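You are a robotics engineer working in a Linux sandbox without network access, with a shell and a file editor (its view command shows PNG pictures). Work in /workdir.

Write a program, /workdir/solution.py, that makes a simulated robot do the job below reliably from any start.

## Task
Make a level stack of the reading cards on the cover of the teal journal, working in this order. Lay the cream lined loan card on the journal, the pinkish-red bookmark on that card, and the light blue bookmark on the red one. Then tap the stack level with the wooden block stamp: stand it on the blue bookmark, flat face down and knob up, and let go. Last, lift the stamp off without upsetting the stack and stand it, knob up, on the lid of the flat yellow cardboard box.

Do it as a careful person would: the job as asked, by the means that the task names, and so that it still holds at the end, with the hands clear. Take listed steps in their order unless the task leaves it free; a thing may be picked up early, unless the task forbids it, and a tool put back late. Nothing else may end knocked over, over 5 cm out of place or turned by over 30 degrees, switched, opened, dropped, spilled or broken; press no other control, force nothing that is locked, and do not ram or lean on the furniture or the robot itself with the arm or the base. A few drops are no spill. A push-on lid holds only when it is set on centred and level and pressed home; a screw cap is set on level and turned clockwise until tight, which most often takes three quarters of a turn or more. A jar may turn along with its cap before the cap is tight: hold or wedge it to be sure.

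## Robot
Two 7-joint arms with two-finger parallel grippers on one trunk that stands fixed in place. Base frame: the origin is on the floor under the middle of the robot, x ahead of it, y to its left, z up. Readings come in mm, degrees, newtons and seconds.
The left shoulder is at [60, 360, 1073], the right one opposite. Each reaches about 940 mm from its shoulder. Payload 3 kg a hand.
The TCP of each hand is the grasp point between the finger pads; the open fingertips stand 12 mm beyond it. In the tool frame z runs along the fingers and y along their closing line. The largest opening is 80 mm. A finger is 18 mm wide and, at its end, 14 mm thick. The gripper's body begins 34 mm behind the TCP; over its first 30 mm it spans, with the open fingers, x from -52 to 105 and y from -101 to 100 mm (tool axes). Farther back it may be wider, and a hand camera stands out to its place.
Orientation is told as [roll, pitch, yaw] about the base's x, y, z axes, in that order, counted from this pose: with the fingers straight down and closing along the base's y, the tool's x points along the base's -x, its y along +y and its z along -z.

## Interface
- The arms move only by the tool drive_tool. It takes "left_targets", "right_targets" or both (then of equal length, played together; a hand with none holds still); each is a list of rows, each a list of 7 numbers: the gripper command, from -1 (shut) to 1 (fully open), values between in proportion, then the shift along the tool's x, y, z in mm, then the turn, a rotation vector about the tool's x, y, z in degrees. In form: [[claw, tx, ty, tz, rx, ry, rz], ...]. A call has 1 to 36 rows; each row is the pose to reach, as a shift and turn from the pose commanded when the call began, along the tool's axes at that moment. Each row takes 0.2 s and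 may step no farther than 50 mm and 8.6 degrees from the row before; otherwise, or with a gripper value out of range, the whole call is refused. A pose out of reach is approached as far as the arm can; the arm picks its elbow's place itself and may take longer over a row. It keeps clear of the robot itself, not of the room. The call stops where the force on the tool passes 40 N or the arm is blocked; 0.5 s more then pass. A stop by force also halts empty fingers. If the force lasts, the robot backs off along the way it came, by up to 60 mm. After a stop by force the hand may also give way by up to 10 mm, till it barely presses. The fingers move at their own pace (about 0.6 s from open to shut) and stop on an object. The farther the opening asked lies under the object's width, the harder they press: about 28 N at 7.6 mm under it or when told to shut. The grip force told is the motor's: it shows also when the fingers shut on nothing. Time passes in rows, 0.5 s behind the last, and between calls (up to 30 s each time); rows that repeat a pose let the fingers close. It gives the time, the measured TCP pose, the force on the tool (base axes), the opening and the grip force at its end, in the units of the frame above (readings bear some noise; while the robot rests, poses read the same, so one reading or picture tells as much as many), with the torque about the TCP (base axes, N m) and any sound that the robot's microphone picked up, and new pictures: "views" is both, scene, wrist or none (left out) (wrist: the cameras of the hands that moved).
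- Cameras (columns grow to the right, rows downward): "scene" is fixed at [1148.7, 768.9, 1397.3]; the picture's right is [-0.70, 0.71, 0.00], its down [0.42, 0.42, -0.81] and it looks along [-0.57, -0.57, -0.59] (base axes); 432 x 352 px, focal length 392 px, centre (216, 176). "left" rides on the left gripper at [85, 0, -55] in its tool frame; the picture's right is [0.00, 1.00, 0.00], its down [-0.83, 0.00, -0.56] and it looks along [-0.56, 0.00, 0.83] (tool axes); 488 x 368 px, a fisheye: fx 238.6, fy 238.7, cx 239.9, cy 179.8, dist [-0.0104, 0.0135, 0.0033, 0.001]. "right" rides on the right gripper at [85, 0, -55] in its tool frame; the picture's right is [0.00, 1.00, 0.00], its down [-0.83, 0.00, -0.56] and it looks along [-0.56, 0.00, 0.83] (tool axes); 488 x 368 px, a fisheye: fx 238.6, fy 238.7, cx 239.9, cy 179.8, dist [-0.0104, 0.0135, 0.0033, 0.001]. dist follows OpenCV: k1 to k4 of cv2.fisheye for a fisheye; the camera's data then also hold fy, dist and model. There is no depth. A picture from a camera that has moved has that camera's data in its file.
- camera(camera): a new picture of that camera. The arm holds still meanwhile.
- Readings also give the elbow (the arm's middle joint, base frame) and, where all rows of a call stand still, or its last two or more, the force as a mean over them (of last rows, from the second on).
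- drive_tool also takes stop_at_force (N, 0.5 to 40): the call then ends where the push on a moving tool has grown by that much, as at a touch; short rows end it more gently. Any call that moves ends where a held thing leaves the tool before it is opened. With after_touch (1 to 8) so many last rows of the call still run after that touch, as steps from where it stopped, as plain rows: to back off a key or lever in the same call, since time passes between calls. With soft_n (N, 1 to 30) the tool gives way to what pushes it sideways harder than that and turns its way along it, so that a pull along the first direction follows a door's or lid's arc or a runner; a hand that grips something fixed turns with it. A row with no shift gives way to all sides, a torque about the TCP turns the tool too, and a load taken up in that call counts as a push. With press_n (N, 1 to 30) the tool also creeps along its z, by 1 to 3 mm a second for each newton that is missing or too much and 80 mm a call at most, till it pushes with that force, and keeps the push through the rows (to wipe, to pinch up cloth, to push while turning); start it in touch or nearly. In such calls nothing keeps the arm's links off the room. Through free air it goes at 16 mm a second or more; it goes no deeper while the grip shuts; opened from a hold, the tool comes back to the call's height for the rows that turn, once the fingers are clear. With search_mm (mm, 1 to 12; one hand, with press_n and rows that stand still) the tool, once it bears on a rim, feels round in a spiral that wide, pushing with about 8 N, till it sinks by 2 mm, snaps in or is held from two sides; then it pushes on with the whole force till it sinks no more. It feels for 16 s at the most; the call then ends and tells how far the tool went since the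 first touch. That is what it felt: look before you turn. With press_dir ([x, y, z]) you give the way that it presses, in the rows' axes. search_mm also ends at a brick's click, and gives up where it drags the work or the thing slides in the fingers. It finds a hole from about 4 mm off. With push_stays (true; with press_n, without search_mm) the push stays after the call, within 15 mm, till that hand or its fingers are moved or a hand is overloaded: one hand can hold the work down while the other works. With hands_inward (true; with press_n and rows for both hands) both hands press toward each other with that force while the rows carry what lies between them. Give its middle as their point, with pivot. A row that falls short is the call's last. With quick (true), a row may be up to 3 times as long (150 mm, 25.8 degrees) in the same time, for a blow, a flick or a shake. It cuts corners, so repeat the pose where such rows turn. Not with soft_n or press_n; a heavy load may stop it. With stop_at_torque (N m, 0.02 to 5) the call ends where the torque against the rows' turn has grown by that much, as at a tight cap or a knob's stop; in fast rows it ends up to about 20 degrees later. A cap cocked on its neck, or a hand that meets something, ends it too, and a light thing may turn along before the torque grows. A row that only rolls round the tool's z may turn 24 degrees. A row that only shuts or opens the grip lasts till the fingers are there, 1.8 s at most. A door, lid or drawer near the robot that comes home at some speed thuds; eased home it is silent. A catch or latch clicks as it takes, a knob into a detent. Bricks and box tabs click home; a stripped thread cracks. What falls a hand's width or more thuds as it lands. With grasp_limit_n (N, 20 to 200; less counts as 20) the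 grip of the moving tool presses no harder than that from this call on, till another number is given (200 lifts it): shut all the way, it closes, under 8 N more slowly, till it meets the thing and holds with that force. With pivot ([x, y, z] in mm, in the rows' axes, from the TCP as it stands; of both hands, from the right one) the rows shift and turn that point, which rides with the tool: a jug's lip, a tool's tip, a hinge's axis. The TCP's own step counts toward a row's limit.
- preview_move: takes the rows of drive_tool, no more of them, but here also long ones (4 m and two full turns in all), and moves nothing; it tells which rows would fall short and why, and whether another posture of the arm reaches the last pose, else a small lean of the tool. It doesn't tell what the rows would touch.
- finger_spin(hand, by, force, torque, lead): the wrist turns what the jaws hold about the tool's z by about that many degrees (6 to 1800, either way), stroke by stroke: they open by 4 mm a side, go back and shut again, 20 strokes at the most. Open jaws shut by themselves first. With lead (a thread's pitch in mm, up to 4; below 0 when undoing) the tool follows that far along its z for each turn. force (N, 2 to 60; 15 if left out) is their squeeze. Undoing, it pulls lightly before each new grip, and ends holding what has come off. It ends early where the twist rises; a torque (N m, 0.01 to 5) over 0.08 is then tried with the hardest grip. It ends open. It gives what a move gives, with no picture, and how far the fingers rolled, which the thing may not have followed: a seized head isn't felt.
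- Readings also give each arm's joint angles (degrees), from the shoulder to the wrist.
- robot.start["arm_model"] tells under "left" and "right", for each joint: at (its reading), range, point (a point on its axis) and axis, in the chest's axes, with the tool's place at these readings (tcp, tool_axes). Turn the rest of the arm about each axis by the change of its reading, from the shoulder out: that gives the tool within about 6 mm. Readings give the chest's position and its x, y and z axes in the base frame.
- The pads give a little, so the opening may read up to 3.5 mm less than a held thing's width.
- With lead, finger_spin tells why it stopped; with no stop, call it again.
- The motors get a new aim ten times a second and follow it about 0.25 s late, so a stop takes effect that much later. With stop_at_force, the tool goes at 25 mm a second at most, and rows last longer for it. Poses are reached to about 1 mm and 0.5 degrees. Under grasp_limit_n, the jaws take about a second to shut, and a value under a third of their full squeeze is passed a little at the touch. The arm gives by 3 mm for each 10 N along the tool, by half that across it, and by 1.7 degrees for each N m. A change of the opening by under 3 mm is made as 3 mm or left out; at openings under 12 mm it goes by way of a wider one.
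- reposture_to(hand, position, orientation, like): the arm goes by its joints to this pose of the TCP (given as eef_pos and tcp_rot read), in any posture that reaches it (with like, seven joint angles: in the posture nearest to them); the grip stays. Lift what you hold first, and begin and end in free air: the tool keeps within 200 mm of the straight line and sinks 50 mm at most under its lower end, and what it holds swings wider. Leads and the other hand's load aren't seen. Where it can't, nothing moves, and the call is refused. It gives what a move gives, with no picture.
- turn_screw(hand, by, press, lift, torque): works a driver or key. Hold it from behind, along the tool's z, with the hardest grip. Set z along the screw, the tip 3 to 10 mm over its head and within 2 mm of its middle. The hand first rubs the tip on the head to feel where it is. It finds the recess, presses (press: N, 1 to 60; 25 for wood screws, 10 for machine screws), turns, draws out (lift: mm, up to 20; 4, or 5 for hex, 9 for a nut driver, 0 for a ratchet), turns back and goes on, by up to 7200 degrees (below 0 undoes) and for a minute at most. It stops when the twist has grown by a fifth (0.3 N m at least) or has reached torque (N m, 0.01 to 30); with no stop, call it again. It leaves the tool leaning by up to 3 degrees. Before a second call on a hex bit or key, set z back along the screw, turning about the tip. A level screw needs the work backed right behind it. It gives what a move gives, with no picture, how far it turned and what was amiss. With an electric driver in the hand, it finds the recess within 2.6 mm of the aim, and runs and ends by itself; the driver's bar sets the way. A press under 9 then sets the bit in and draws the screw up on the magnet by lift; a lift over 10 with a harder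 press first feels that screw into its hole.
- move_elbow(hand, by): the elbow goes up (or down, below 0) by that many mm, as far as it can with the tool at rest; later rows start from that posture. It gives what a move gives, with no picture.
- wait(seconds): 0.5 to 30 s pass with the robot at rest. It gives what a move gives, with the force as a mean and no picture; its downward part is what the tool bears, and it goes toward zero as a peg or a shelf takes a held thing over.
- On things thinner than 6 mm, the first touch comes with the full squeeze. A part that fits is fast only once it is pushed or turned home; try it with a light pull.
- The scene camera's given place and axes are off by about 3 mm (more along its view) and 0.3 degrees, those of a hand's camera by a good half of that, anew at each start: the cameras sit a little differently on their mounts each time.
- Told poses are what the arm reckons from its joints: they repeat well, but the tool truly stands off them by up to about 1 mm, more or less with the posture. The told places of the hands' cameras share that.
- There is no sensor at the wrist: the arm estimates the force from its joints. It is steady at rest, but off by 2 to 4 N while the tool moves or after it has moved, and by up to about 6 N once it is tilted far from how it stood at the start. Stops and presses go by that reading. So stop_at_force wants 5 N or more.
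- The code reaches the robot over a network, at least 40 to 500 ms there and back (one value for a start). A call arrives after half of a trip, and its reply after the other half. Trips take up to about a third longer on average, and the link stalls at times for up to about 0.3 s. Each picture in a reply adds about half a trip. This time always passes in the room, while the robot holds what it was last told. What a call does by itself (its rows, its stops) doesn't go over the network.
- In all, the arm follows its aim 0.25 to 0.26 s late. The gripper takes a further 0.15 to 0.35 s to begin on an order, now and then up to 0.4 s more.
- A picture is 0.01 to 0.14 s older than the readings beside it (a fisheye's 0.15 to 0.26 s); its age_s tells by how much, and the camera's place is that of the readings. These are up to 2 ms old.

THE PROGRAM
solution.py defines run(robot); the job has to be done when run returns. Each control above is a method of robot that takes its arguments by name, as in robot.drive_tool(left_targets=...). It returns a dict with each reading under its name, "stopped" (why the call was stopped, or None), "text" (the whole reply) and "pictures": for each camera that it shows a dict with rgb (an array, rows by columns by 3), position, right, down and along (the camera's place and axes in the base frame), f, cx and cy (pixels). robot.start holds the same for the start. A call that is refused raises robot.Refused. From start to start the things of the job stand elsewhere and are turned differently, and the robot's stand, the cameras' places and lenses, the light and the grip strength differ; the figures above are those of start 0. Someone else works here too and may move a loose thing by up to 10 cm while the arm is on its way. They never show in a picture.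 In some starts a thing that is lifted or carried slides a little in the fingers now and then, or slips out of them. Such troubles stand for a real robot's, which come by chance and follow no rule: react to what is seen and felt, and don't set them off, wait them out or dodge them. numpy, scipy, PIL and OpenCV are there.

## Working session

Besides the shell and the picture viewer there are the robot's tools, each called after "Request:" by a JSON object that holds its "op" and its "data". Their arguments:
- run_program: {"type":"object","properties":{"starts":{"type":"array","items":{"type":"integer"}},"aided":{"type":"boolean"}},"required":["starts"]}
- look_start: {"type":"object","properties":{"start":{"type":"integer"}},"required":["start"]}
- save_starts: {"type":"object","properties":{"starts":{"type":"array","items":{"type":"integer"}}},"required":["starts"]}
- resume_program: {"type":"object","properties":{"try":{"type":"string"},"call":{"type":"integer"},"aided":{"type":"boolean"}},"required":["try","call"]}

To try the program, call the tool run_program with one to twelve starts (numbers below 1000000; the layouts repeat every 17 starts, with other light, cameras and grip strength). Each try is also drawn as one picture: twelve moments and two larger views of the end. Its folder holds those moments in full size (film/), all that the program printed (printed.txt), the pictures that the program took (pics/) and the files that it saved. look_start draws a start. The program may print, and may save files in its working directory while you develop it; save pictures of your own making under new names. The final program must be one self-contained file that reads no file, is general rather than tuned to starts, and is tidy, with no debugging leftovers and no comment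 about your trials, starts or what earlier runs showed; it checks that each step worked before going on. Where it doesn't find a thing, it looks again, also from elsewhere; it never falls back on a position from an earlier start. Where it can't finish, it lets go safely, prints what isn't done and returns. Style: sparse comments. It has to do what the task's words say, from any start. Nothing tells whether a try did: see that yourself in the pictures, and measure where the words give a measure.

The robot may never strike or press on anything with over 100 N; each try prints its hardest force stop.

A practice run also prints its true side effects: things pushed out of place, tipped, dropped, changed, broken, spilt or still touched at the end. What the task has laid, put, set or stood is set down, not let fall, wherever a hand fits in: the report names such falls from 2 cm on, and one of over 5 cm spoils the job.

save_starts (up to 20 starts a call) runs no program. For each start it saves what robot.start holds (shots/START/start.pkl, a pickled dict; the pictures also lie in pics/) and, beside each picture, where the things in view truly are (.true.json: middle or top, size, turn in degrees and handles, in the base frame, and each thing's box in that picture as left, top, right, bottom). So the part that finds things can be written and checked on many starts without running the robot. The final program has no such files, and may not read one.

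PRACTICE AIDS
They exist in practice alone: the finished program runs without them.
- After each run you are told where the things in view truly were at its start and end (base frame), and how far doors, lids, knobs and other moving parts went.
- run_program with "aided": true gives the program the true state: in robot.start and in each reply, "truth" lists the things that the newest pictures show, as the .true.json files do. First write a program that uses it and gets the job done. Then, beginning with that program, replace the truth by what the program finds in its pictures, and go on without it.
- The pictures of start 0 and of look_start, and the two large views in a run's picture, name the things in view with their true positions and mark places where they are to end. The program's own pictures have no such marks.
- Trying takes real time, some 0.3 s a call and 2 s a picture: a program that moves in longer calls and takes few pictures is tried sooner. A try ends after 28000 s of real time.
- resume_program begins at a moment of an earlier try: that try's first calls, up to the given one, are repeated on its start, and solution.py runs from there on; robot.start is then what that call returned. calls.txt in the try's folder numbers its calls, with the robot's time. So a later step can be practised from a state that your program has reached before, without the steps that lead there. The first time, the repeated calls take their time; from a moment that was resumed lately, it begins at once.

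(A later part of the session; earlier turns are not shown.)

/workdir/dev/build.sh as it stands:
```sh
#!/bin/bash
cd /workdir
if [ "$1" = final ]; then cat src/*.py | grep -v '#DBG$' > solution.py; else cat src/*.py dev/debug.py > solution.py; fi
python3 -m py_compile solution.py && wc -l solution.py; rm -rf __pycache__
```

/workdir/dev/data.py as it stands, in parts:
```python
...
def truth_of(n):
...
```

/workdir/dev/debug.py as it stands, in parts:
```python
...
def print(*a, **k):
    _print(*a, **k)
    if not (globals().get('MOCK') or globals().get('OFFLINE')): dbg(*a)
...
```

```bash
cd /workdir && grep -n -A14 "216 358s. plan" dev/mock/2.txt | cut -c1-200; grep -n -B12 "the blue was not felt" dev/mock/2.txt | cut -c1-200; python3 -c "
import sys; sys.path.insert(0,'dev')
from data import truth_of
print(truth_of(2))"
```

```text
260:[216 358s] plan fallen stamp right 16.0 [24.  0. 16.  0.  0.  0.] 42 [ 606. -117.  760.] 184
261-[216 358s] route 1 [[420.0, -570.0, 1060.0, 0.0], [529.0, -291.0, 953.0, -10.0], [639.0, -11.0, 846.0, -20.0]] 3.2 172.0
262-[217 365s] r 12  [ 540.3 -262.7  942.3  -10.8   -0.     0. ] gap 80.0 F [0 0 0] q [-16   1  28 138  -1  41  23] 
263-[218 368s] r 11  [638.8 -11.2 846.  -19.7  -0.    0. ] gap 80.0 F [0 0 0] q [ 10  41  24  97 -22  47  64] 
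264-[219 369s] r 5  [638.8 -11.2 846.  -19.7  -0.    0. ] gap 42.0 F [0 0 0] q [ 10  41  24  97 -22  47  64] 
265-[220 369s] picture right
266-[221 370s] r 1  [638.5 -10.6 831.  -19.1  -0.    0. ] gap 42.0 F [0 0 0] q [ 10  43  24  97 -22  45  63] 
267-[222 373s] r 12 {'stop_at_force': 6} [638.5 -10.6 789.5 -19.1  -0.    0. ] gap 42.0 F [0 0 0] q [ 12  48  22  95 -24  42  64] touch
268-[223 374s] r 3 {'stop_at_force': 6} [638.5 -10.6 789.5 -19.1  -0.    0. ] gap 42.0 F [0 0 0] q [ 12  48  22  95 -24  42  64] touch
269-Setback: the fingers met something beside the stamp
270-[224 376s] r 5  [638.5 -10.6 789.5 -19.1  -0.    0. ] gap 60.0 F [0 0 0] q [ 12  47  22  95 -24  42  64] 
271-[225 377s] r 6  [638.5 -10.6 839.5 -19.1  -0.    0. ] gap 60.0 F [0 0 0] q [ 10  42  24  97 -22  46  63] 
272-[226 379s] r 6  [638.5 -10.6 889.5 -19.1  -0.    0. ] gap 60.0 F [0 0 0] q [  9  37  26  97 -20  51  62] 
273-[226 379s] route 1 [[638.0, -11.0, 890.0, -19.0], [529.0, -290.0, 975.0, -10.0], [420.0, -570.0, 1060.0, 0.0]] 3.1 175.0
274-[227 384s] r 21  [ 420. -570. 1060.   -0.   -0.    0.] gap 60.0 F [0 0 0] q [-33 -22   3 143   1  59 -31] 
172-[141 246s] r 10 {'stop_at_force': 6} [738.1 -87.7 777.7  88.   -0.    0. ] gap 52.0 F [0 0 0] q [ -2  61  32  77 -36  53 -49] 
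173-[142 248s] r 9 {'stop_at_force': 5} [738.1 -87.7 772.   88.   -0.    0. ] gap 52.0 F [0 0 0] q [ -1  62  32  76 -36  52 -49] touch
174-[143 249s] r 1  [738.1 -87.7 772.3  88.   -0.    0. ] gap 52.0 F [0 0 0] q [ -1  62  32  76 -36  52 -49] 
175-[144 250s] r 5  [738.1 -87.7 772.3  88.   -0.    0. ] gap 35 F [0 0 0] q [ -1  62  32  76 -36  52 -49] 
176-[145 252s] r 4  [738.1 -87.7 797.3  88.   -0.    0. ] gap 35 F [0 0 0] q [ -2  59  33  77 -35  54 -49] 
177-[145 252s] route 1 [[738.0, -88.0, 797.0, 88.0], [659.0, -26.0, 805.0, 94.0], [580.0, 36.0, 813.0, 99.0]] 21.8 49.0
178-[146 256s] r 15  [580.   35.7 813.   99.5  -0.    0. ] gap 35 F [0 0 0] q [  3  47  38 101 -39  46 -39] 
179-[147 256s] picture right
180-[147 256s] in hand -1.4 0.7 -0.6 was [ 0.  0. 12.  0.  0.  0.]
181-[148 257s] r 1  [580.6  33.9 809.   99.8  -0.    0. ] gap 35 F [0 0 0] q [  3  48  38 101 -39  46 -39] 
182-[149 258s] r 3 {'stop_at_force': 6} [580.6  33.9 799.   99.8  -0.    0. ] gap 35 F [0 0 0] q [  3  49  37 100 -40  45 -39] 
183-[150 260s] r 9 {'stop_at_force': 5} [580.6  33.9 787.   99.8  -0.    0. ] gap 35 F [0 0 0] q [  4  50  36 100 -41  44 -39] 
184:Setback: the blue was not felt to arrive
{'card': (array([608., 291.]), -142.0), 'journal': (array([583.,  38.]), -78.0), 'stamp': (array([781.,  82.]), -140.0), 'box': (array([ 708., -484.]), 22.0), 'blue': (array([ 614., -247.]), -125.0), 'red': (array([730., -98.]), 81.0)}
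```

```bash
cd /workdir && dev/build.sh && cp -r src /tmp/src_016; cat dev/story.py; cat dev/show.sh
```

```text
1648 solution.py
import sys,re,glob
for f in sorted(glob.glob(f'/workdir/runs/{sys.argv[1]}/log.txt')):
    print('==',f.split('/')[-2]); last={}; prev=''
    for l in open(f):
        l=re.sub(r'\s+',' ',l).replace('[ ','[')
        m=re.search(r"TRUTH (\w+) (\{.*\})",l)
        if m:
            t=eval(m[2]); key=(t['name'],tuple(t['centre']),t['yaw'])
            if key not in last and (t['tilt']>0 or m[1]=='after') and 'journal' not in t['name']: print('   T',m[1],t['name'][-6:],t['centre'],t['yaw'],'tilt',t['tilt'])
            last[key]=1
        elif '] plan' in l:
            k=' '.join(l.split()[2:5])
            if k!=prev: print(l[:110])
            prev=k
        elif 'Setback' in l or 'EXPERIMENT' in l or 'cycle' in l: print(l[:100]); prev=''
        elif 'stop_at' in l: prev=''
#!/bin/bash
# dev/show.sh RUN FROM TO [grep -v pattern]: compact log between call numbers
f=/workdir/runs/$1/log.txt; [ -f $f ] || f=/workdir/runs/$1/printed.txt
awk -v a=$2 -v b=$3 '{ if (match($0,/^\[[0-9]+/)) n=substr($0,2,RLENGTH-1)+0; if (n>=a && n<=b) print }' $f | grep -v "picture\|${4:-route}" | sed -E "s/np.float64//g; s/  +/ /g; s/\[ /[/g; s/'press_n': /P/; s/'stop_at_force': /S/; s/stopped in row ([0-9]+) \([a-z]+ hand\): the force on the tool changed.*/T\1/; s/ [0-9]+s\]/]/; s/\.0?([] ,])/\1/g" | cut -c1-170
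```

Request:
{"op": "run_program", "data": {"starts": [45,47,55,59,60,61,63,66,68,69,70,71]}}

```text
start 45: the program ran to its end; ended at 418 s after 201 calls; force stops 0; side effects: none; picture: runs/016_start45/film.png
truly, at the start (base frame, mm): loan card middle [566.0, 507.0, 760.0], turned 104.0 degrees; hand-bound journal middle [645.0, 249.0, 769.0], turned 106.0 degrees; wooden bookmark middle [598.0, 36.0, 761.0], turned -29.0 degrees; wooden bookmark middle [578.0, -75.0, 761.0], turned 35.0 degrees; rubber stamp middle [761.0, 135.0, 796.0], turned -124.0 degrees; book plate box middle [708.0, -252.0, 771.0], turned 53.0 degrees; tag embosser lever middle [878.0, -138.0, 979.0], turned to -0.0 degrees (shut 0.0, open 70.0); tag embosser ram middle [893.0, -137.0, 824.0], slid to -0.0 (shut -1.0, open 30.0); badge middle [806.0, -12.0, 763.0], turned -87.0 degrees; leather tag middle [839.0, -235.0, 762.0], turned -87.0 degrees; badge middle [874.0, -8.0, 763.0], turned -78.0 degrees; badge press lever middle [898.0, 113.0, 1064.0], turned to -0.0 degrees (shut 0.0, open 70.0); press-on nail set middle [776.0, 357.0, 771.0], turned -87.0 degrees; leather tag middle [933.0, -230.0, 762.0], turned -82.0 degrees; badge middle [942.0, -4.0, 763.0], turned -69.0 degrees; badge press ram middle [920.0, 114.0, 853.0], slid to -0.0 (shut -1.0, open 34.0)
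truly, at the end (base frame, mm): loan card middle [644.0, 247.0, 778.0], turned 13.0 degrees; hand-bound journal middle [645.0, 249.0, 769.0], turned 106.0 degrees; wooden bookmark middle [644.0, 250.0, 780.0], turned 14.0 degrees; wooden bookmark middle [643.0, 252.0, 783.0], turned 14.0 degrees; rubber stamp middle [708.0, -250.0, 818.0], turned 113.0 degrees; book plate box middle [709.0, -252.0, 771.0], turned 53.0 degrees
truly, parts that move: tag embosser lever turns from 0 (shut) to 70 (open) degrees: -0 at the start, -0 to -0 on the way, -0 at the end; tag embosser ram slides from -1 (shut) to 30 (open) mm: -0 at the start, -0 to -0 on the way, -0 at the end; badge press lever turns from 0 (shut) to 70 (open) degrees: -0 at the start, -0 to -0 on the way, -0 at the end; badge press ram slides from -1 (shut) to 34 (open) mm: -0 at the start, -0 to -0 on the way, -0 at the end; badge press die slide slides from 0 (shut) to 65 (open) mm: 0 at the start, 0 to 0 on the way, 0 at the end; nail lamp 60 second button slides from 0 (shut) to 3 (open) mm: -0 at the start, -0 to -0 on the way, -0 at the end; nail lamp 30 second button slides from 0 (shut) to 3 (open) mm: -0 at the start, -0 to -0 on the way, -0 at the end; book press hand wheel turns from 0 (shut) to 1080 (open) degrees: 0 at the start, 0 to 0 on the way, 0 at the end
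Setback: the red slipped from the fingers

start 47: the program ran to its end; ended at 430 s after 196 calls; force stops 0; side effects: none; picture: runs/016_start47/film.png
truly, at the start (base frame, mm): loan card middle [530.0, 473.0, 760.0], turned 144.0 degrees; hand-bound journal middle [615.0, 194.0, 769.0], turned -172.0 degrees; wooden bookmark middle [594.0, -6.0, 761.0], turned 93.0 degrees; wooden bookmark middle [750.0, -124.0, 761.0], turned -172.0 degrees; rubber stamp middle [678.0, 68.0, 796.0], turned -174.0 degrees; book plate box middle [612.0, -250.0, 771.0], turned 172.0 degrees; press-on nail set middle [760.0, 355.0, 771.0], turned -83.0 degrees; badge press lever middle [896.0, 119.0, 1064.0], turned to -0.0 degrees (shut 0.0, open 70.0); press-on nail set middle [805.0, 361.0, 771.0], turned -79.0 degrees; tag embosser lever middle [891.0, -133.0, 979.0], turned to -0.0 degrees (shut 0.0, open 70.0); press-on nail set middle [849.0, 366.0, 771.0], turned -75.0 degrees; badge press ram middle [918.0, 122.0, 853.0], slid to -0.0 (shut -1.0, open 34.0); badge middle [812.0, -11.0, 763.0], turned -83.0 degrees; badge press die slide middle [911.0, 121.0, 787.0], slid to 0.0 (shut 0.0, open 65.0)
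truly, at the end (base frame, mm): loan card middle [616.0, 198.0, 778.0], turned 97.0 degrees; hand-bound journal middle [615.0, 194.0, 769.0], turned -172.0 degrees; wooden bookmark middle [615.0, 195.0, 780.0], turned 97.0 degrees; wooden bookmark middle [611.0, 194.0, 783.0], turned 97.0 degrees; rubber stamp middle [611.0, -249.0, 818.0], turned 143.0 degrees; book plate box middle [613.0, -251.0, 771.0], turned 172.0 degrees
truly, parts that move: badge press lever turns from 0 (shut) to 70 (open) degrees: -0 at the start, -0 to -0 on the way, -0 at the end; tag embosser lever turns from 0 (shut) to 70 (open) degrees: -0 at the start, -0 to -0 on the way, -0 at the end; badge press ram slides from -1 (shut) to 34 (open) mm: -0 at the start, -0 to -0 on the way, -0 at the end; badge press die slide slides from 0 (shut) to 65 (open) mm: 0 at the start, 0 to 0 on the way, 0 at the end; nail lamp 60 second button slides from 0 (shut) to 3 (open) mm: -0 at the start, -0 to -0 on the way, -0 at the end; nail lamp 30 second button slides from 0 (shut) to 3 (open) mm: -0 at the start, -0 to -0 on the way, -0 at the end; nail lamp tray slides from 0 (shut) to 120 (open) mm: 0 at the start, 0 to 0 on the way, 0 at the end; photo printer ribbon lid turns from 0 (shut) to 100 (open) degrees: -0 at the start, -0 to -0 on the way, -0 at the end
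Setback: the blue slipped from the fingers

start 55: the program ran to its end; ended at 358 s after 149 calls; force stops 0; side effects: none; picture: runs/016_start55/film.png
truly, at the start (base frame, mm): loan card middle [728.0, 483.0, 760.0], turned -45.0 degrees; hand-bound journal middle [646.0, 172.0, 769.0], turned 177.0 degrees; wooden bookmark middle [745.0, 149.0, 761.0], turned 93.0 degrees; wooden bookmark middle [697.0, -178.0, 761.0], turned 116.0 degrees; rubber stamp middle [791.0, 144.0, 796.0], turned 175.0 degrees; book plate box middle [661.0, -404.0, 771.0], turned 92.0 degrees; tag embosser lever middle [885.0, -196.0, 979.0], turned to -0.0 degrees (shut 0.0, open 70.0); badge middle [812.0, -70.0, 763.0], turned -87.0 degrees; tag embosser ram middle [900.0, -195.0, 824.0], slid to -0.0 (shut -1.0, open 30.0); leather tag middle [846.0, -294.0, 762.0], turned -87.0 degrees; badge middle [880.0, -66.0, 763.0], turned -78.0 degrees
truly, at the end (base frame, mm): loan card middle [645.0, 171.0, 778.0], turned -92.0 degrees; hand-bound journal middle [646.0, 172.0, 769.0], turned 177.0 degrees; wooden bookmark middle [644.0, 166.0, 780.0], turned 87.0 degrees; wooden bookmark middle [641.0, 163.0, 783.0], turned 86.0 degrees; rubber stamp middle [661.0, -404.0, 818.0], turned -93.0 degrees; book plate box middle [661.0, -404.0, 771.0], turned 92.0 degrees
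truly, parts that move: tag embosser lever turns from 0 (shut) to 70 (open) degrees: -0 at the start, -0 to -0 on the way, -0 at the end; tag embosser ram slides from -1 (shut) to 30 (open) mm: -0 at the start, -0 to -0 on the way, -0 at the end; badge press lever turns from 0 (shut) to 70 (open) degrees: -0 at the start, -0 to -0 on the way, -0 at the end; badge press ram slides from -1 (shut) to 34 (open) mm: -0 at the start, -0 to -0 on the way, -0 at the end; badge press die slide slides from 0 (shut) to 65 (open) mm: 0 at the start, 0 to 0 on the way, 0 at the end; nail lamp 60 second button slides from 0 (shut) to 3 (open) mm: -0 at the start, -0 to -0 on the way, -0 at the end; nail lamp 30 second button slides from 0 (shut) to 3 (open) mm: -0 at the start, -0 to -0 on the way, -0 at the end; nail lamp tray slides from 0 (shut) to 120 (open) mm: 0 at the start, 0 to 0 on the way, 0 at the end

start 59: the program ran to its end; ended at 347 s after 149 calls; force stops 0; side effects: none; picture: runs/016_start59/film.png
truly, at the start (base frame, mm): loan card middle [612.0, 364.0, 760.0], turned -21.0 degrees; hand-bound journal middle [661.0, 181.0, 769.0], turned -86.0 degrees; wooden bookmark middle [677.0, -33.0, 761.0], turned -60.0 degrees; wooden bookmark middle [680.0, -164.0, 761.0], turned -164.0 degrees; rubber stamp middle [815.0, 91.0, 796.0], turned -103.0 degrees; book plate box middle [723.0, -297.0, 771.0], turned -149.0 degrees; tag embosser lever middle [873.0, -217.0, 979.0], turned to -0.0 degrees (shut 0.0, open 70.0); press-on nail set middle [809.0, 284.0, 771.0], turned -91.0 degrees; badge middle [811.0, -86.0, 763.0], turned -91.0 degrees; tag embosser ram middle [888.0, -218.0, 824.0], slid to -0.0 (shut -1.0, open 30.0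); leather tag middle [826.0, -311.0, 762.0], turned -91.0 degrees; badge press lever middle [912.0, 32.0, 1064.0], turned to -0.0 degrees (shut 0.0, open 70.0); press-on nail set middle [854.0, 283.0, 771.0], turned -87.0 degrees; badge middle [879.0, -88.0, 763.0], turned -82.0 degrees; press-on nail set middle [899.0, 282.0, 771.0], turned -83.0 degrees
truly, at the end (base frame, mm): loan card middle [659.0, 185.0, 778.0], turned 5.0 degrees; hand-bound journal middle [661.0, 181.0, 769.0], turned -86.0 degrees; wooden bookmark middle [659.0, 183.0, 780.0], turned 5.0 degrees; wooden bookmark middle [659.0, 180.0, 783.0], turned -175.0 degrees; rubber stamp middle [720.0, -295.0, 818.0], turned 152.0 degrees; book plate box middle [724.0, -297.0, 771.0], turned -149.0 degrees
truly, parts that move: tag embosser lever turns from 0 (shut) to 70 (open) degrees: -0 at the start, -0 to -0 on the way, -0 at the end; tag embosser ram slides from -1 (shut) to 30 (open) mm: -0 at the start, -0 to -0 on the way, -0 at the end; badge press lever turns from 0 (shut) to 70 (open) degrees: -0 at the start, -0 to -0 on the way, -0 at the end; badge press ram slides from -1 (shut) to 34 (open) mm: -0 at the start, -0 to -0 on the way, -0 at the end; badge press die slide slides from 0 (shut) to 65 (open) mm: 0 at the start, 0 to 0 on the way, 0 at the end; nail lamp 60 second button slides from 0 (shut) to 3 (open) mm: -0 at the start, -0 to -0 on the way, -0 at the end; nail lamp 30 second button slides from 0 (shut) to 3 (open) mm: -0 at the start, -0 to -0 on the way, -0 at the end; book press hand wheel turns from 0 (shut) to 1080 (open) degrees: 0 at the start, 0 to 0 on the way, 0 at the end

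start 60: the program ran to its end; ended at 352 s after 165 calls; force stops 0; side effects: none; picture: runs/016_start60/film.png
truly, at the start (base frame, mm): loan card middle [710.0, 400.0, 760.0], turned 50.0 degrees; hand-bound journal middle [691.0, -30.0, 769.0], turned 154.0 degrees; wooden bookmark middle [579.0, -28.0, 761.0], turned 84.0 degrees; wooden bookmark middle [622.0, -214.0, 761.0], turned -148.0 degrees; rubber stamp middle [738.0, 307.0, 796.0], turned 178.0 degrees; book plate box middle [626.0, -469.0, 771.0], turned 15.0 degrees; press-on nail set middle [838.0, 221.0, 771.0], turned -92.0 degrees; press-on nail set middle [883.0, 219.0, 771.0], turned -88.0 degrees; press-on nail set middle [928.0, 218.0, 771.0], turned -84.0 degrees; tag embosser lever middle [895.0, -282.0, 979.0], turned to -0.0 degrees (shut 0.0, open 70.0)
truly, at the end (base frame, mm): loan card middle [693.0, -30.0, 778.0], turned -115.0 degrees; hand-bound journal middle [691.0, -30.0, 769.0], turned 154.0 degrees; wooden bookmark middle [691.0, -30.0, 780.0], turned 65.0 degrees; wooden bookmark middle [692.0, -32.0, 783.0], turned -116.0 degrees; rubber stamp middle [624.0, -470.0, 818.0], turned -107.0 degrees; book plate box middle [626.0, -469.0, 771.0], turned 14.0 degrees
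truly, parts that move: tag embosser lever turns from 0 (shut) to 70 (open) degrees: -0 at the start, -0 to -0 on the way, -0 at the end; badge press lever turns from 0 (shut) to 70 (open) degrees: -0 at the start, -0 to -0 on the way, -0 at the end; badge press ram slides from -1 (shut) to 34 (open) mm: -0 at the start, -0 to -0 on the way, -0 at the end; badge press die slide slides from 0 (shut) to 65 (open) mm: 0 at the start, 0 to 0 on the way, 0 at the end; nail lamp 60 second button slides from 0 (shut) to 3 (open) mm: -0 at the start, -0 to -0 on the way, -0 at the end; nail lamp 30 second button slides from 0 (shut) to 3 (open) mm: -0 at the start, -0 to -0 on the way, -0 at the end; nail lamp tray slides from 0 (shut) to 120 (open) mm: 0 at the start, 0 to 0 on the way, 0 at the end; tag embosser ram slides from -1 (shut) to 30 (open) mm: -0 at the start, -0 to -0 on the way, -0 at the end

start 61: the program ran to its end; ended at 411 s after 197 calls; force stops 0; side effects: none; picture: runs/016_start61/film.png
truly, at the start (base frame, mm): loan card middle [722.0, 382.0, 760.0], turned 88.0 degrees; hand-bound journal middle [615.0, 172.0, 769.0], turned 149.0 degrees; wooden bookmark middle [725.0, -33.0, 761.0], turned 148.0 degrees; wooden bookmark middle [725.0, -160.0, 761.0], turned -154.0 degrees; rubber stamp middle [824.0, 102.0, 796.0], turned 13.0 degrees; book plate box middle [665.0, -329.0, 771.0], turned -37.0 degrees; press-on nail set middle [811.0, 320.0, 771.0], turned -85.0 degrees; press-on nail set middle [856.0, 324.0, 771.0], turned -81.0 degrees; press-on nail set middle [901.0, 328.0, 771.0], turned -77.0 degrees; nail lamp 60 second button middle [968.0, 461.0, 852.0], slid to -0.0 (shut 0.0, open 3.0); tag embosser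 lever middle [933.0, -171.0, 979.0], turned to -0.0 degrees (shut 0.0, open 70.0); badge press lever middle [943.0, 81.0, 1064.0], turned to -0.0 degrees (shut 0.0, open 70.0); nail lamp 30 second button middle [961.0, 540.0, 852.0], slid to -0.0 (shut 0.0, open 3.0); leather tag middle [898.0, -270.0, 762.0], turned -85.0 degrees; badge press ram middle [964.0, 83.0, 853.0], slid to -0.0 (shut -1.0, open 34.0); badge middle [856.0, -47.0, 763.0], turned -85.0 degrees
truly, at the end (base frame, mm): loan card middle [618.0, 178.0, 778.0], turned 58.0 degrees; hand-bound journal middle [615.0, 172.0, 769.0], turned 149.0 degrees; wooden bookmark middle [617.0, 179.0, 780.0], turned -122.0 degrees; wooden bookmark middle [615.0, 176.0, 783.0], turned -121.0 degrees; rubber stamp middle [666.0, -331.0, 818.0], turned 56.0 degrees; book plate box middle [666.0, -329.0, 771.0], turned -37.0 degrees
truly, parts that move: nail lamp 60 second button slides from 0 (shut) to 3 (open) mm: -0 at the start, -0 to -0 on the way, -0 at the end; tag embosser lever turns from 0 (shut) to 70 (open) degrees: -0 at the start, -0 to -0 on the way, -0 at the end; badge press lever turns from 0 (shut) to 70 (open) degrees: -0 at the start, -0 to -0 on the way, -0 at the end; nail lamp 30 second button slides from 0 (shut) to 3 (open) mm: -0 at the start, -0 to -0 on the way, -0 at the end; badge press ram slides from -1 (shut) to 34 (open) mm: -0 at the start, -0 to -0 on the way, -0 at the end; badge press die slide slides from 0 (shut) to 65 (open) mm: 0 at the start, 0 to 0 on the way, 0 at the end; nail lamp tray slides from 0 (shut) to 120 (open) mm: 0 at the start, 0 to 0 on the way, 0 at the end; tag embosser ram slides from -1 (shut) to 30 (open) mm: -0 at the start, -0 to -0 on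 the way, -0 at the end
Setback: the fingers met something beside the red

start 63: the program ran to its end; ended at 391 s after 191 calls; force stops 0; side effects: none; picture: runs/016_start63/film.png
truly, at the start (base frame, mm): loan card middle [707.0, 427.0, 760.0], turned -70.0 degrees; hand-bound journal middle [695.0, 105.0, 769.0], turned -107.0 degrees; wooden bookmark middle [622.0, -101.0, 761.0], turned 81.0 degrees; wooden bookmark middle [751.0, -145.0, 761.0], turned 86.0 degrees; rubber stamp middle [838.0, 325.0, 796.0], turned -61.0 degrees; book plate box middle [589.0, -341.0, 771.0], turned -129.0 degrees; press-on nail set middle [839.0, 220.0, 771.0], turned -94.0 degrees; tag embosser lever middle [881.0, -284.0, 979.0], turned to -0.0 degrees (shut 0.0, open 70.0); press-on nail set middle [883.0, 217.0, 771.0], turned -90.0 degrees; badge middle [825.0, -150.0, 763.0], turned -94.0 degrees; press-on nail set middle [928.0, 214.0, 771.0], turned -86.0 degrees; tag embosser ram middle [897.0, -285.0, 824.0], slid to -0.0 (shut -1.0, open 30.0); leather tag middle [831.0, -376.0, 762.0], turned -94.0 degrees; badge middle [893.0, -154.0, 763.0], turned -85.0 degrees; nail lamp 60 second button middle [1016.0, 334.0, 852.0], slid to -0.0 (shut 0.0, open 3.0); badge press lever middle [931.0, -37.0, 1064.0], turned to -0.0 degrees (shut 0.0, open 70.0)
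truly, at the end (base frame, mm): loan card middle [695.0, 104.0, 778.0], turned -28.0 degrees; hand-bound journal middle [695.0, 105.0, 769.0], turned -107.0 degrees; wooden bookmark middle [693.0, 101.0, 780.0], turned 152.0 degrees; wooden bookmark middle [693.0, 102.0, 783.0], turned -28.0 degrees; rubber stamp middle [587.0, -341.0, 818.0], turned -126.0 degrees; book plate box middle [588.0, -341.0, 771.0], turned -129.0 degrees
truly, parts that move: tag embosser lever turns from 0 (shut) to 70 (open) degrees: -0 at the start, -0 to -0 on the way, -0 at the end; tag embosser ram slides from -1 (shut) to 30 (open) mm: -0 at the start, -0 to -0 on the way, -0 at the end; nail lamp 60 second button slides from 0 (shut) to 3 (open) mm: -0 at the start, -0 to -0 on the way, -0 at the end; badge press lever turns from 0 (shut) to 70 (open) degrees: -0 at the start, -0 to -0 on the way, -0 at the end; badge press ram slides from -1 (shut) to 34 (open) mm: -0 at the start, -0 to -0 on the way, -0 at the end; badge press die slide slides from 0 (shut) to 65 (open) mm: 0 at the start, 0 to 0 on the way, 0 at the end; nail lamp 30 second button slides from 0 (shut) to 3 (open) mm: -0 at the start, -0 to -0 on the way, -0 at the end; book press hand wheel turns from 0 (shut) to 1080 (open) degrees: 0 at the start, 0 to 0 on the way, 0 at the end

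start 66: the program ran to its end; ended at 418 s after 166 calls; force stops 1, the hardest at 40 N; side effects: none; picture: runs/016_start66/film.png
truly, at the start (base frame, mm): loan card middle [657.0, 466.0, 760.0], turned 75.0 degrees; hand-bound journal middle [648.0, 194.0, 769.0], turned 90.0 degrees; wooden bookmark middle [583.0, 50.0, 761.0], turned -64.0 degrees; wooden bookmark middle [649.0, -228.0, 761.0], turned 150.0 degrees; rubber stamp middle [746.0, 369.0, 796.0], turned 83.0 degrees; book plate box middle [842.0, -377.0, 771.0], turned -58.0 degrees; tag embosser lever middle [924.0, -132.0, 979.0], turned to -0.0 degrees (shut 0.0, open 70.0); badge middle [846.0, -10.0, 763.0], turned -84.0 degrees; tag embosser ram middle [939.0, -131.0, 824.0], slid to -0.0 (shut -1.0, open 30.0); leather tag middle [890.0, -232.0, 762.0], turned -84.0 degrees; press-on nail set middle [795.0, 356.0, 771.0], turned -84.0 degrees; badge press lever middle [930.0, 120.0, 1064.0], turned to -0.0 degrees (shut 0.0, open 70.0); badge middle [913.0, -3.0, 763.0], turned -75.0 degrees
truly, at the end (base frame, mm): loan card middle [646.0, 190.0, 778.0], turned 0.0 degrees; hand-bound journal middle [648.0, 194.0, 769.0], turned 90.0 degrees; wooden bookmark middle [645.0, 188.0, 780.0], turned -1.0 degrees; wooden bookmark middle [643.0, 186.0, 783.0], turned -1.0 degrees; rubber stamp middle [838.0, -373.0, 818.0], turned -148.0 degrees; book plate box middle [843.0, -377.0, 771.0], turned -58.0 degrees
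truly, parts that move: tag embosser lever turns from 0 (shut) to 70 (open) degrees: -0 at the start, -0 to -0 on the way, -0 at the end; tag embosser ram slides from -1 (shut) to 30 (open) mm: -0 at the start, -0 to -0 on the way, -0 at the end; badge press lever turns from 0 (shut) to 70 (open) degrees: -0 at the start, -0 to -0 on the way, -0 at the end; badge press ram slides from -1 (shut) to 34 (open) mm: -0 at the start, -0 to -0 on the way, -0 at the end; badge press die slide slides from 0 (shut) to 65 (open) mm: 0 at the start, 0 to 0 on the way, 0 at the end; nail lamp 60 second button slides from 0 (shut) to 3 (open) mm: -0 at the start, -0 to -0 on the way, -0 at the end; nail lamp 30 second button slides from 0 (shut) to 3 (open) mm: -0 at the start, -0 to -0 on the way, -0 at the end; book press hand wheel turns from 0 (shut) to 1080 (open) degrees: 0 at the start, 0 to 0 on the way, 0 at the end

start 68: the program ran to its end; ended at 385 s after 175 calls; force stops 0; side effects: none; picture: runs/016_start68/film.png
truly, at the start (base frame, mm): loan card middle [584.0, 507.0, 760.0], turned 117.0 degrees; hand-bound journal middle [674.0, 190.0, 769.0], turned -137.0 degrees; wooden bookmark middle [663.0, -33.0, 761.0], turned 132.0 degrees; wooden bookmark middle [623.0, -285.0, 761.0], turned -65.0 degrees; rubber stamp middle [871.0, 451.0, 796.0], turned 42.0 degrees; book plate box middle [787.0, -142.0, 771.0], turned 3.0 degrees; press-on nail set middle [817.0, 343.0, 771.0], turned -84.0 degrees; press-on nail set middle [862.0, 348.0, 771.0], turned -80.0 degrees; press-on nail set middle [907.0, 352.0, 771.0], turned -76.0 degrees; tag embosser lever middle [941.0, -147.0, 979.0], turned to -0.0 degrees (shut 0.0, open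 70.0); nail lamp 60 second button middle [974.0, 485.0, 852.0], slid to -0.0 (shut 0.0, open 3.0)
truly, at the end (base frame, mm): loan card middle [673.0, 192.0, 778.0], turned 133.0 degrees; hand-bound journal middle [674.0, 190.0, 769.0], turned -137.0 degrees; wooden bookmark middle [673.0, 191.0, 780.0], turned 133.0 degrees; wooden bookmark middle [676.0, 191.0, 783.0], turned -48.0 degrees; rubber stamp middle [786.0, -140.0, 818.0], turned -30.0 degrees; book plate box middle [788.0, -142.0, 771.0], turned 3.0 degrees
truly, parts that move: tag embosser lever turns from 0 (shut) to 70 (open) degrees: -0 at the start, -0 to -0 on the way, -0 at the end; nail lamp 60 second button slides from 0 (shut) to 3 (open) mm: -0 at the start, -0 to -0 on the way, -0 at the end; badge press lever turns from 0 (shut) to 70 (open) degrees: -0 at the start, -0 to -0 on the way, -0 at the end; badge press ram slides from -1 (shut) to 34 (open) mm: -0 at the start, -0 to -0 on the way, -0 at the end; badge press die slide slides from 0 (shut) to 65 (open) mm: 0 at the start, 0 to 0 on the way, 0 at the end; nail lamp 30 second button slides from 0 (shut) to 3 (open) mm: -0 at the start, -0 to -0 on the way, -0 at the end; nail lamp tray slides from 0 (shut) to 120 (open) mm: 0 at the start, 0 to 0 on the way, 0 at the end; tag embosser ram slides from -1 (shut) to 30 (open) mm: -0 at the start, -0 to -0 on the way, -0 at the end

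start 69: the program ran to its end; ended at 948 s after 378 calls; force stops 1, the hardest at 40 N; side effects: none; picture: runs/016_start69/film.png
truly, at the start (base frame, mm): loan card middle [729.0, 493.0, 760.0], turned 121.0 degrees; hand-bound journal middle [598.0, 62.0, 769.0], turned 24.0 degrees; wooden bookmark middle [596.0, -91.0, 761.0], turned 0.0 degrees; wooden bookmark middle [590.0, -193.0, 761.0], turned 128.0 degrees; rubber stamp middle [883.0, 120.0, 796.0], turned -136.0 degrees; book plate box middle [735.0, -437.0, 771.0], turned 123.0 degrees; tag embosser lever middle [863.0, -251.0, 979.0], turned to -0.0 degrees (shut 0.0, open 70.0); leather tag middle [812.0, -343.0, 762.0], turned -94.0 degrees; badge press lever middle [913.0, -4.0, 1064.0], turned to -0.0 degrees (shut 0.0, open 70.0); press-on nail set middle [822.0, 253.0, 771.0], turned -94.0 degrees; badge middle [807.0, -117.0, 763.0], turned -94.0 degrees
truly, at the end (base frame, mm): loan card middle [598.0, 62.0, 778.0], turned 114.0 degrees; hand-bound journal middle [598.0, 62.0, 769.0], turned 24.0 degrees; wooden bookmark middle [598.0, 61.0, 780.0], turned -66.0 degrees; wooden bookmark middle [597.0, 61.0, 783.0], turned 114.0 degrees; rubber stamp middle [732.0, -435.0, 818.0], turned -115.0 degrees; book plate box middle [735.0, -437.0, 771.0], turned 123.0 degrees
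truly, parts that move: tag embosser lever turns from 0 (shut) to 70 (open) degrees: -0 at the start, -0 to -0 on the way, -0 at the end; badge press lever turns from 0 (shut) to 70 (open) degrees: -0 at the start, -0 to -0 on the way, -0 at the end; badge press ram slides from -1 (shut) to 34 (open) mm: -0 at the start, -0 to -0 on the way, -0 at the end; badge press die slide slides from 0 (shut) to 65 (open) mm: 0 at the start, 0 to 0 on the way, 0 at the end; nail lamp 60 second button slides from 0 (shut) to 3 (open) mm: -0 at the start, -0 to -0 on the way, -0 at the end; nail lamp 30 second button slides from 0 (shut) to 3 (open) mm: -0 at the start, -0 to -0 on the way, -0 at the end; nail lamp tray slides from 0 (shut) to 120 (open) mm: 0 at the start, 0 to 0 on the way, 0 at the end; tag embosser ram slides from -1 (shut) to 30 (open) mm: -0 at the start, -0 to -0 on the way, -0 at the end
Setback: the stamp slipped from the fingers
Setback: the fallen stamp slipped from the fingers
Setback: the stamp slipped from the fingers

start 70: the program ran to its end; ended at 421 s after 206 calls; force stops 1, the hardest at 40 N; side effects: none; picture: runs/016_start70/film.png
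truly, at the start (base frame, mm): loan card middle [608.0, 291.0, 760.0], turned -142.0 degrees; hand-bound journal middle [583.0, 38.0, 769.0], turned -168.0 degrees; wooden bookmark middle [730.0, -98.0, 761.0], turned 81.0 degrees; wooden bookmark middle [614.0, -247.0, 761.0], turned -125.0 degrees; rubber stamp middle [781.0, 82.0, 796.0], turned -140.0 degrees; book plate box middle [708.0, -484.0, 771.0], turned 22.0 degrees; press-on nail set middle [800.0, 286.0, 771.0], turned -86.0 degrees; press-on nail set middle [845.0, 289.0, 771.0], turned -82.0 degrees; tag embosser lever middle [913.0, -207.0, 979.0], turned to -0.0 degrees (shut 0.0, open 70.0); press-on nail set middle [890.0, 293.0, 771.0], turned -78.0 degrees; badge press lever middle [928.0, 45.0, 1064.0], turned to -0.0 degrees (shut 0.0, open 70.0); badge press ram middle [949.0, 46.0, 853.0], slid to -0.0 (shut -1.0, open 34.0); leather tag middle [876.0, -305.0, 762.0], turned -86.0 degrees; tag embosser ram middle [928.0, -206.0, 824.0], slid to -0.0 (shut -1.0, open 30.0); badge press die slide middle [942.0, 46.0, 787.0], slid to 0.0 (shut 0.0, open 65.0); badge middle [839.0, -82.0, 763.0], turned -86.0 degrees
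truly, at the end (base frame, mm): loan card middle [578.0, 35.0, 778.0], turned -86.0 degrees; hand-bound journal middle [583.0, 38.0, 769.0], turned -168.0 degrees; wooden bookmark middle [580.0, 36.0, 780.0], turned 94.0 degrees; wooden bookmark middle [582.0, 35.0, 783.0], turned -87.0 degrees; rubber stamp middle [707.0, -485.0, 818.0], turned 171.0 degrees; book plate box middle [708.0, -484.0, 771.0], turned 22.0 degrees
truly, parts that move: tag embosser lever turns from 0 (shut) to 70 (open) degrees: -0 at the start, -0 to -0 on the way, -0 at the end; badge press lever turns from 0 (shut) to 70 (open) degrees: -0 at the start, -0 to -0 on the way, -0 at the end; badge press ram slides from -1 (shut) to 34 (open) mm: -0 at the start, -0 to -0 on the way, -0 at the end; tag embosser ram slides from -1 (shut) to 30 (open) mm: -0 at the start, -0 to -0 on the way, -0 at the end; badge press die slide slides from 0 (shut) to 65 (open) mm: 0 at the start, 0 to 0 on the way, 0 at the end; nail lamp 60 second button slides from 0 (shut) to 3 (open) mm: -0 at the start, -0 to -0 on the way, -0 at the end; nail lamp 30 second button slides from 0 (shut) to 3 (open) mm: -0 at the start, -0 to -0 on the way, -0 at the end; nail lamp tray slides from 0 (shut) to 120 (open) mm: 0 at the start, 0 to 0 on the way, 0 at the end
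Setback: the red slipped from the fingers

start 71: the program ran to its end; ended at 406 s after 199 calls; force stops 0; side effects: none; picture: runs/016_start71/film.png
truly, at the start (base frame, mm): loan card middle [698.0, 347.0, 760.0], turned 164.0 degrees; hand-bound journal middle [680.0, -44.0, 769.0], turned 172.0 degrees; wooden bookmark middle [560.0, 49.0, 761.0], turned 94.0 degrees; wooden bookmark middle [658.0, -194.0, 761.0], turned 117.0 degrees; rubber stamp middle [871.0, 282.0, 796.0], turned -151.0 degrees; book plate box middle [664.0, -464.0, 771.0], turned 124.0 degrees; tag embosser lever middle [856.0, -319.0, 979.0], turned to -0.0 degrees (shut 0.0, open 70.0); tag embosser ram middle [871.0, -321.0, 824.0], slid to -0.0 (shut -1.0, open 30.0); badge middle [804.0, -184.0, 763.0], turned -96.0 degrees; leather tag middle [802.0, -410.0, 762.0], turned -96.0 degrees; badge press lever middle [914.0, -74.0, 1064.0], turned to -0.0 degrees (shut 0.0, open 70.0); press-on nail set middle [830.0, 186.0, 771.0], turned -96.0 degrees; badge middle [872.0, -190.0, 763.0], turned -87.0 degrees; press-on nail set middle [875.0, 181.0, 771.0], turned -92.0 degrees; leather tag middle [897.0, -419.0, 762.0], turned -91.0 degrees; badge press ram middle [935.0, -76.0, 853.0], slid to -0.0 (shut -1.0, open 34.0)
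truly, at the end (base frame, mm): loan card middle [679.0, -42.0, 778.0], turned 82.0 degrees; hand-bound journal middle [680.0, -44.0, 769.0], turned 172.0 degrees; wooden bookmark middle [658.0, -84.0, 780.0], turned 65.0 degrees; wooden bookmark middle [680.0, -41.0, 783.0], turned -98.0 degrees; rubber stamp middle [664.0, -464.0, 818.0], turned 34.0 degrees; book plate box middle [664.0, -464.0, 771.0], turned 124.0 degrees
truly, parts that move: tag embosser lever turns from 0 (shut) to 70 (open) degrees: -0 at the start, -0 to -0 on the way, -0 at the end; tag embosser ram slides from -1 (shut) to 30 (open) mm: -0 at the start, -0 to -0 on the way, -0 at the end; badge press lever turns from 0 (shut) to 70 (open) degrees: -0 at the start, -0 to -0 on the way, -0 at the end; badge press ram slides from -1 (shut) to 34 (open) mm: -0 at the start, -0 to -0 on the way, -0 at the end; nail lamp 60 second button slides from 0 (shut) to 3 (open) mm: -0 at the start, -0 to -0 on the way, -0 at the end; nail lamp 30 second button slides from 0 (shut) to 3 (open) mm: -0 at the start, -0 to -0 on the way, -0 at the end; badge press die slide slides from 0 (shut) to 65 (open) mm: 0 at the start, 0 to 0 on the way, 0 at the end; book press hand wheel turns from 0 (shut) to 1080 (open) degrees: 0 at the start, 0 to 0 on the way, 0 at the end
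Setback: the blue slipped from the fingers
```

```bash
cd /workdir; python3 dev/story.py '016_start71'; grep -n "DONE\|Setback" runs/016_start71/log.txt; n=$(grep -n "Setback" runs/016_start71/log.txt | cut -d: -f1); dev/show.sh 016_start71 85 160 | grep -v " F \[" | cut -c1-120 | head -120
```

```text
== 016_start71
[26 46s] plan card left 2.2 [-25. 0. 13. 180. 0. 0.] 20 [587. 436. 760.] -16 
[37 80s] plan card left 1.4 [-25. 0. 13. 180. 0. 0.] 20 [586. 424. 760.] -16 
[66 147s] plan red left 2.0 [0. 0. 12. 180. 0. 0.] 52 [682. -42. 778.] 82 
[84 175s] plan blue left 4.0 [40. 0. 12. 180. 0. 0.] 52 [680. -40. 781.] 81 
[93 191s] Setback: the blue slipped from the fingers 
[120 226s] plan blue right 8.6 [-50. 0. 15. 270. 0. 0.] 20 [577. -205. 760.] 98 
[133 268s] plan blue right 2.5 [0. 0. 12. 180. 0. 0.] 52 [680. -40. 781.] 262 
[152 300s] plan stamp left 20.3 [0. 0. 60. 0. 40. 0.] 60 [682. -41. 784.] 262 
[174 351s] plan stamp right 6.5 [0. 0. 60. 135. 0. 0.] 60 [664. -466. 782.] 214 
135:[66 147s] DONE 1
171:[84 175s] DONE 2
187:[93 191s] Setback: the blue slipped from the fingers
279:[152 300s] DONE 3
314:[174 351s] DONE 4
357:[195 401s] DONE 5
[86] flat blue 0.96 1 [657.3 -193.1 759.5] 117.5 
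[86] flat blue 0.84 1 [657.3 -193.1 759.5] 117.5 
[86] plan blue left 4.8 [40 0 12 180 0 0] 52 [680 -40 781] 81
[93] Setback: the blue slipped from the fingers
[120] flat box 0.87 0.93 [664 -466.3 759.5] 123.9 
[120] flat box 0.75 0.93 [664 -466.3 759.5] 123.9 
[120] flat box 0.5 0.41 [681.5 -469.3 759.5] 33.8 
[120] flat journal 0.73 0.84 [681.2 -44.1 759.5] 82.1 
[120] flat journal 0.61 0.84 [681.2 -44.1 759.5] 82.1 
[120] flat journal 0.53 0.22 [885.5 -56.6 759.5] 84.9 
[120] stamp 0.55 [868.5 281.5 819.5 0 0 30 ]
[120] flat blue 0.64 0.74 [668.8 -128.3 759.5] 97.9 
[120] flat red 0.88 0.79 [680.1 -40.3 777.8] 81.6 
[120] flat red 0.76 0.79 [680.3 -38.9 777.8] 81.8 
[120] plan blue right 8.6 [-50 0 15 270 0 0] 20 [577 -205 760] 98
[123] flat blue 0.85 0.65 [670.3 -129 759.5] 96.7 
[123] flat blue 0.73 0.65 [670.3 -129 759.5] 96.7 
[133] flat blue 0.65 1 [569.3 -202.5 759.5] 112.7 
[133] flat blue 0.83 1 [569.3 -202.5 759.5] 112.7 
[133] plan blue right 2.5 [0 0 12 180 0 0] 52 [680 -40 781] 262
[136] flat blue 0.96 1 [567.4 -201 759.5] 112.8 
[136] flat blue 0.84 1 [567.4 -201 759.5] 112.8 
[145] flat journal 0.66 0.84 [680.8 -44.7 759.5] 82 
[145] flat journal 0.54 0.83 [677.5 -69.1 759.5] 82.1 
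[145] flat journal 0.44 0.31 [659.3 -65.9 759.5] -6.1 
[145] flat blue 0.7 0.92 [682.5 -40.6 800.7] 81.5 
[145] flat blue 0.48 0 [694.6 29 800.7] 89.8 
[145] flat blue 0.45 0 [706.8 -13.2 800.7] 21.8 
[145] in hand 0 -2.3 180.1 was [0 0 12 180 0 0]
[152] flat journal 0.79 0.85 [681.7 -44.6 759.5] 81.8 
[152] flat journal 0.67 0.85 [681.7 -44.6 759.5] 81.8 
[152] flat blue 0.96 1 [682.2 -41 780.8] 261.7 
[152] flat blue 0.84 1 [682.2 -41 780.8] 81.7 
[152] DONE 3
[152] plan stamp left 20.3 [0 0 60 0 40 0] 60 [682 -41 784] 262
[156] stamp 0.71 [870.5 281.5 819.5 0 0 28 ]
```

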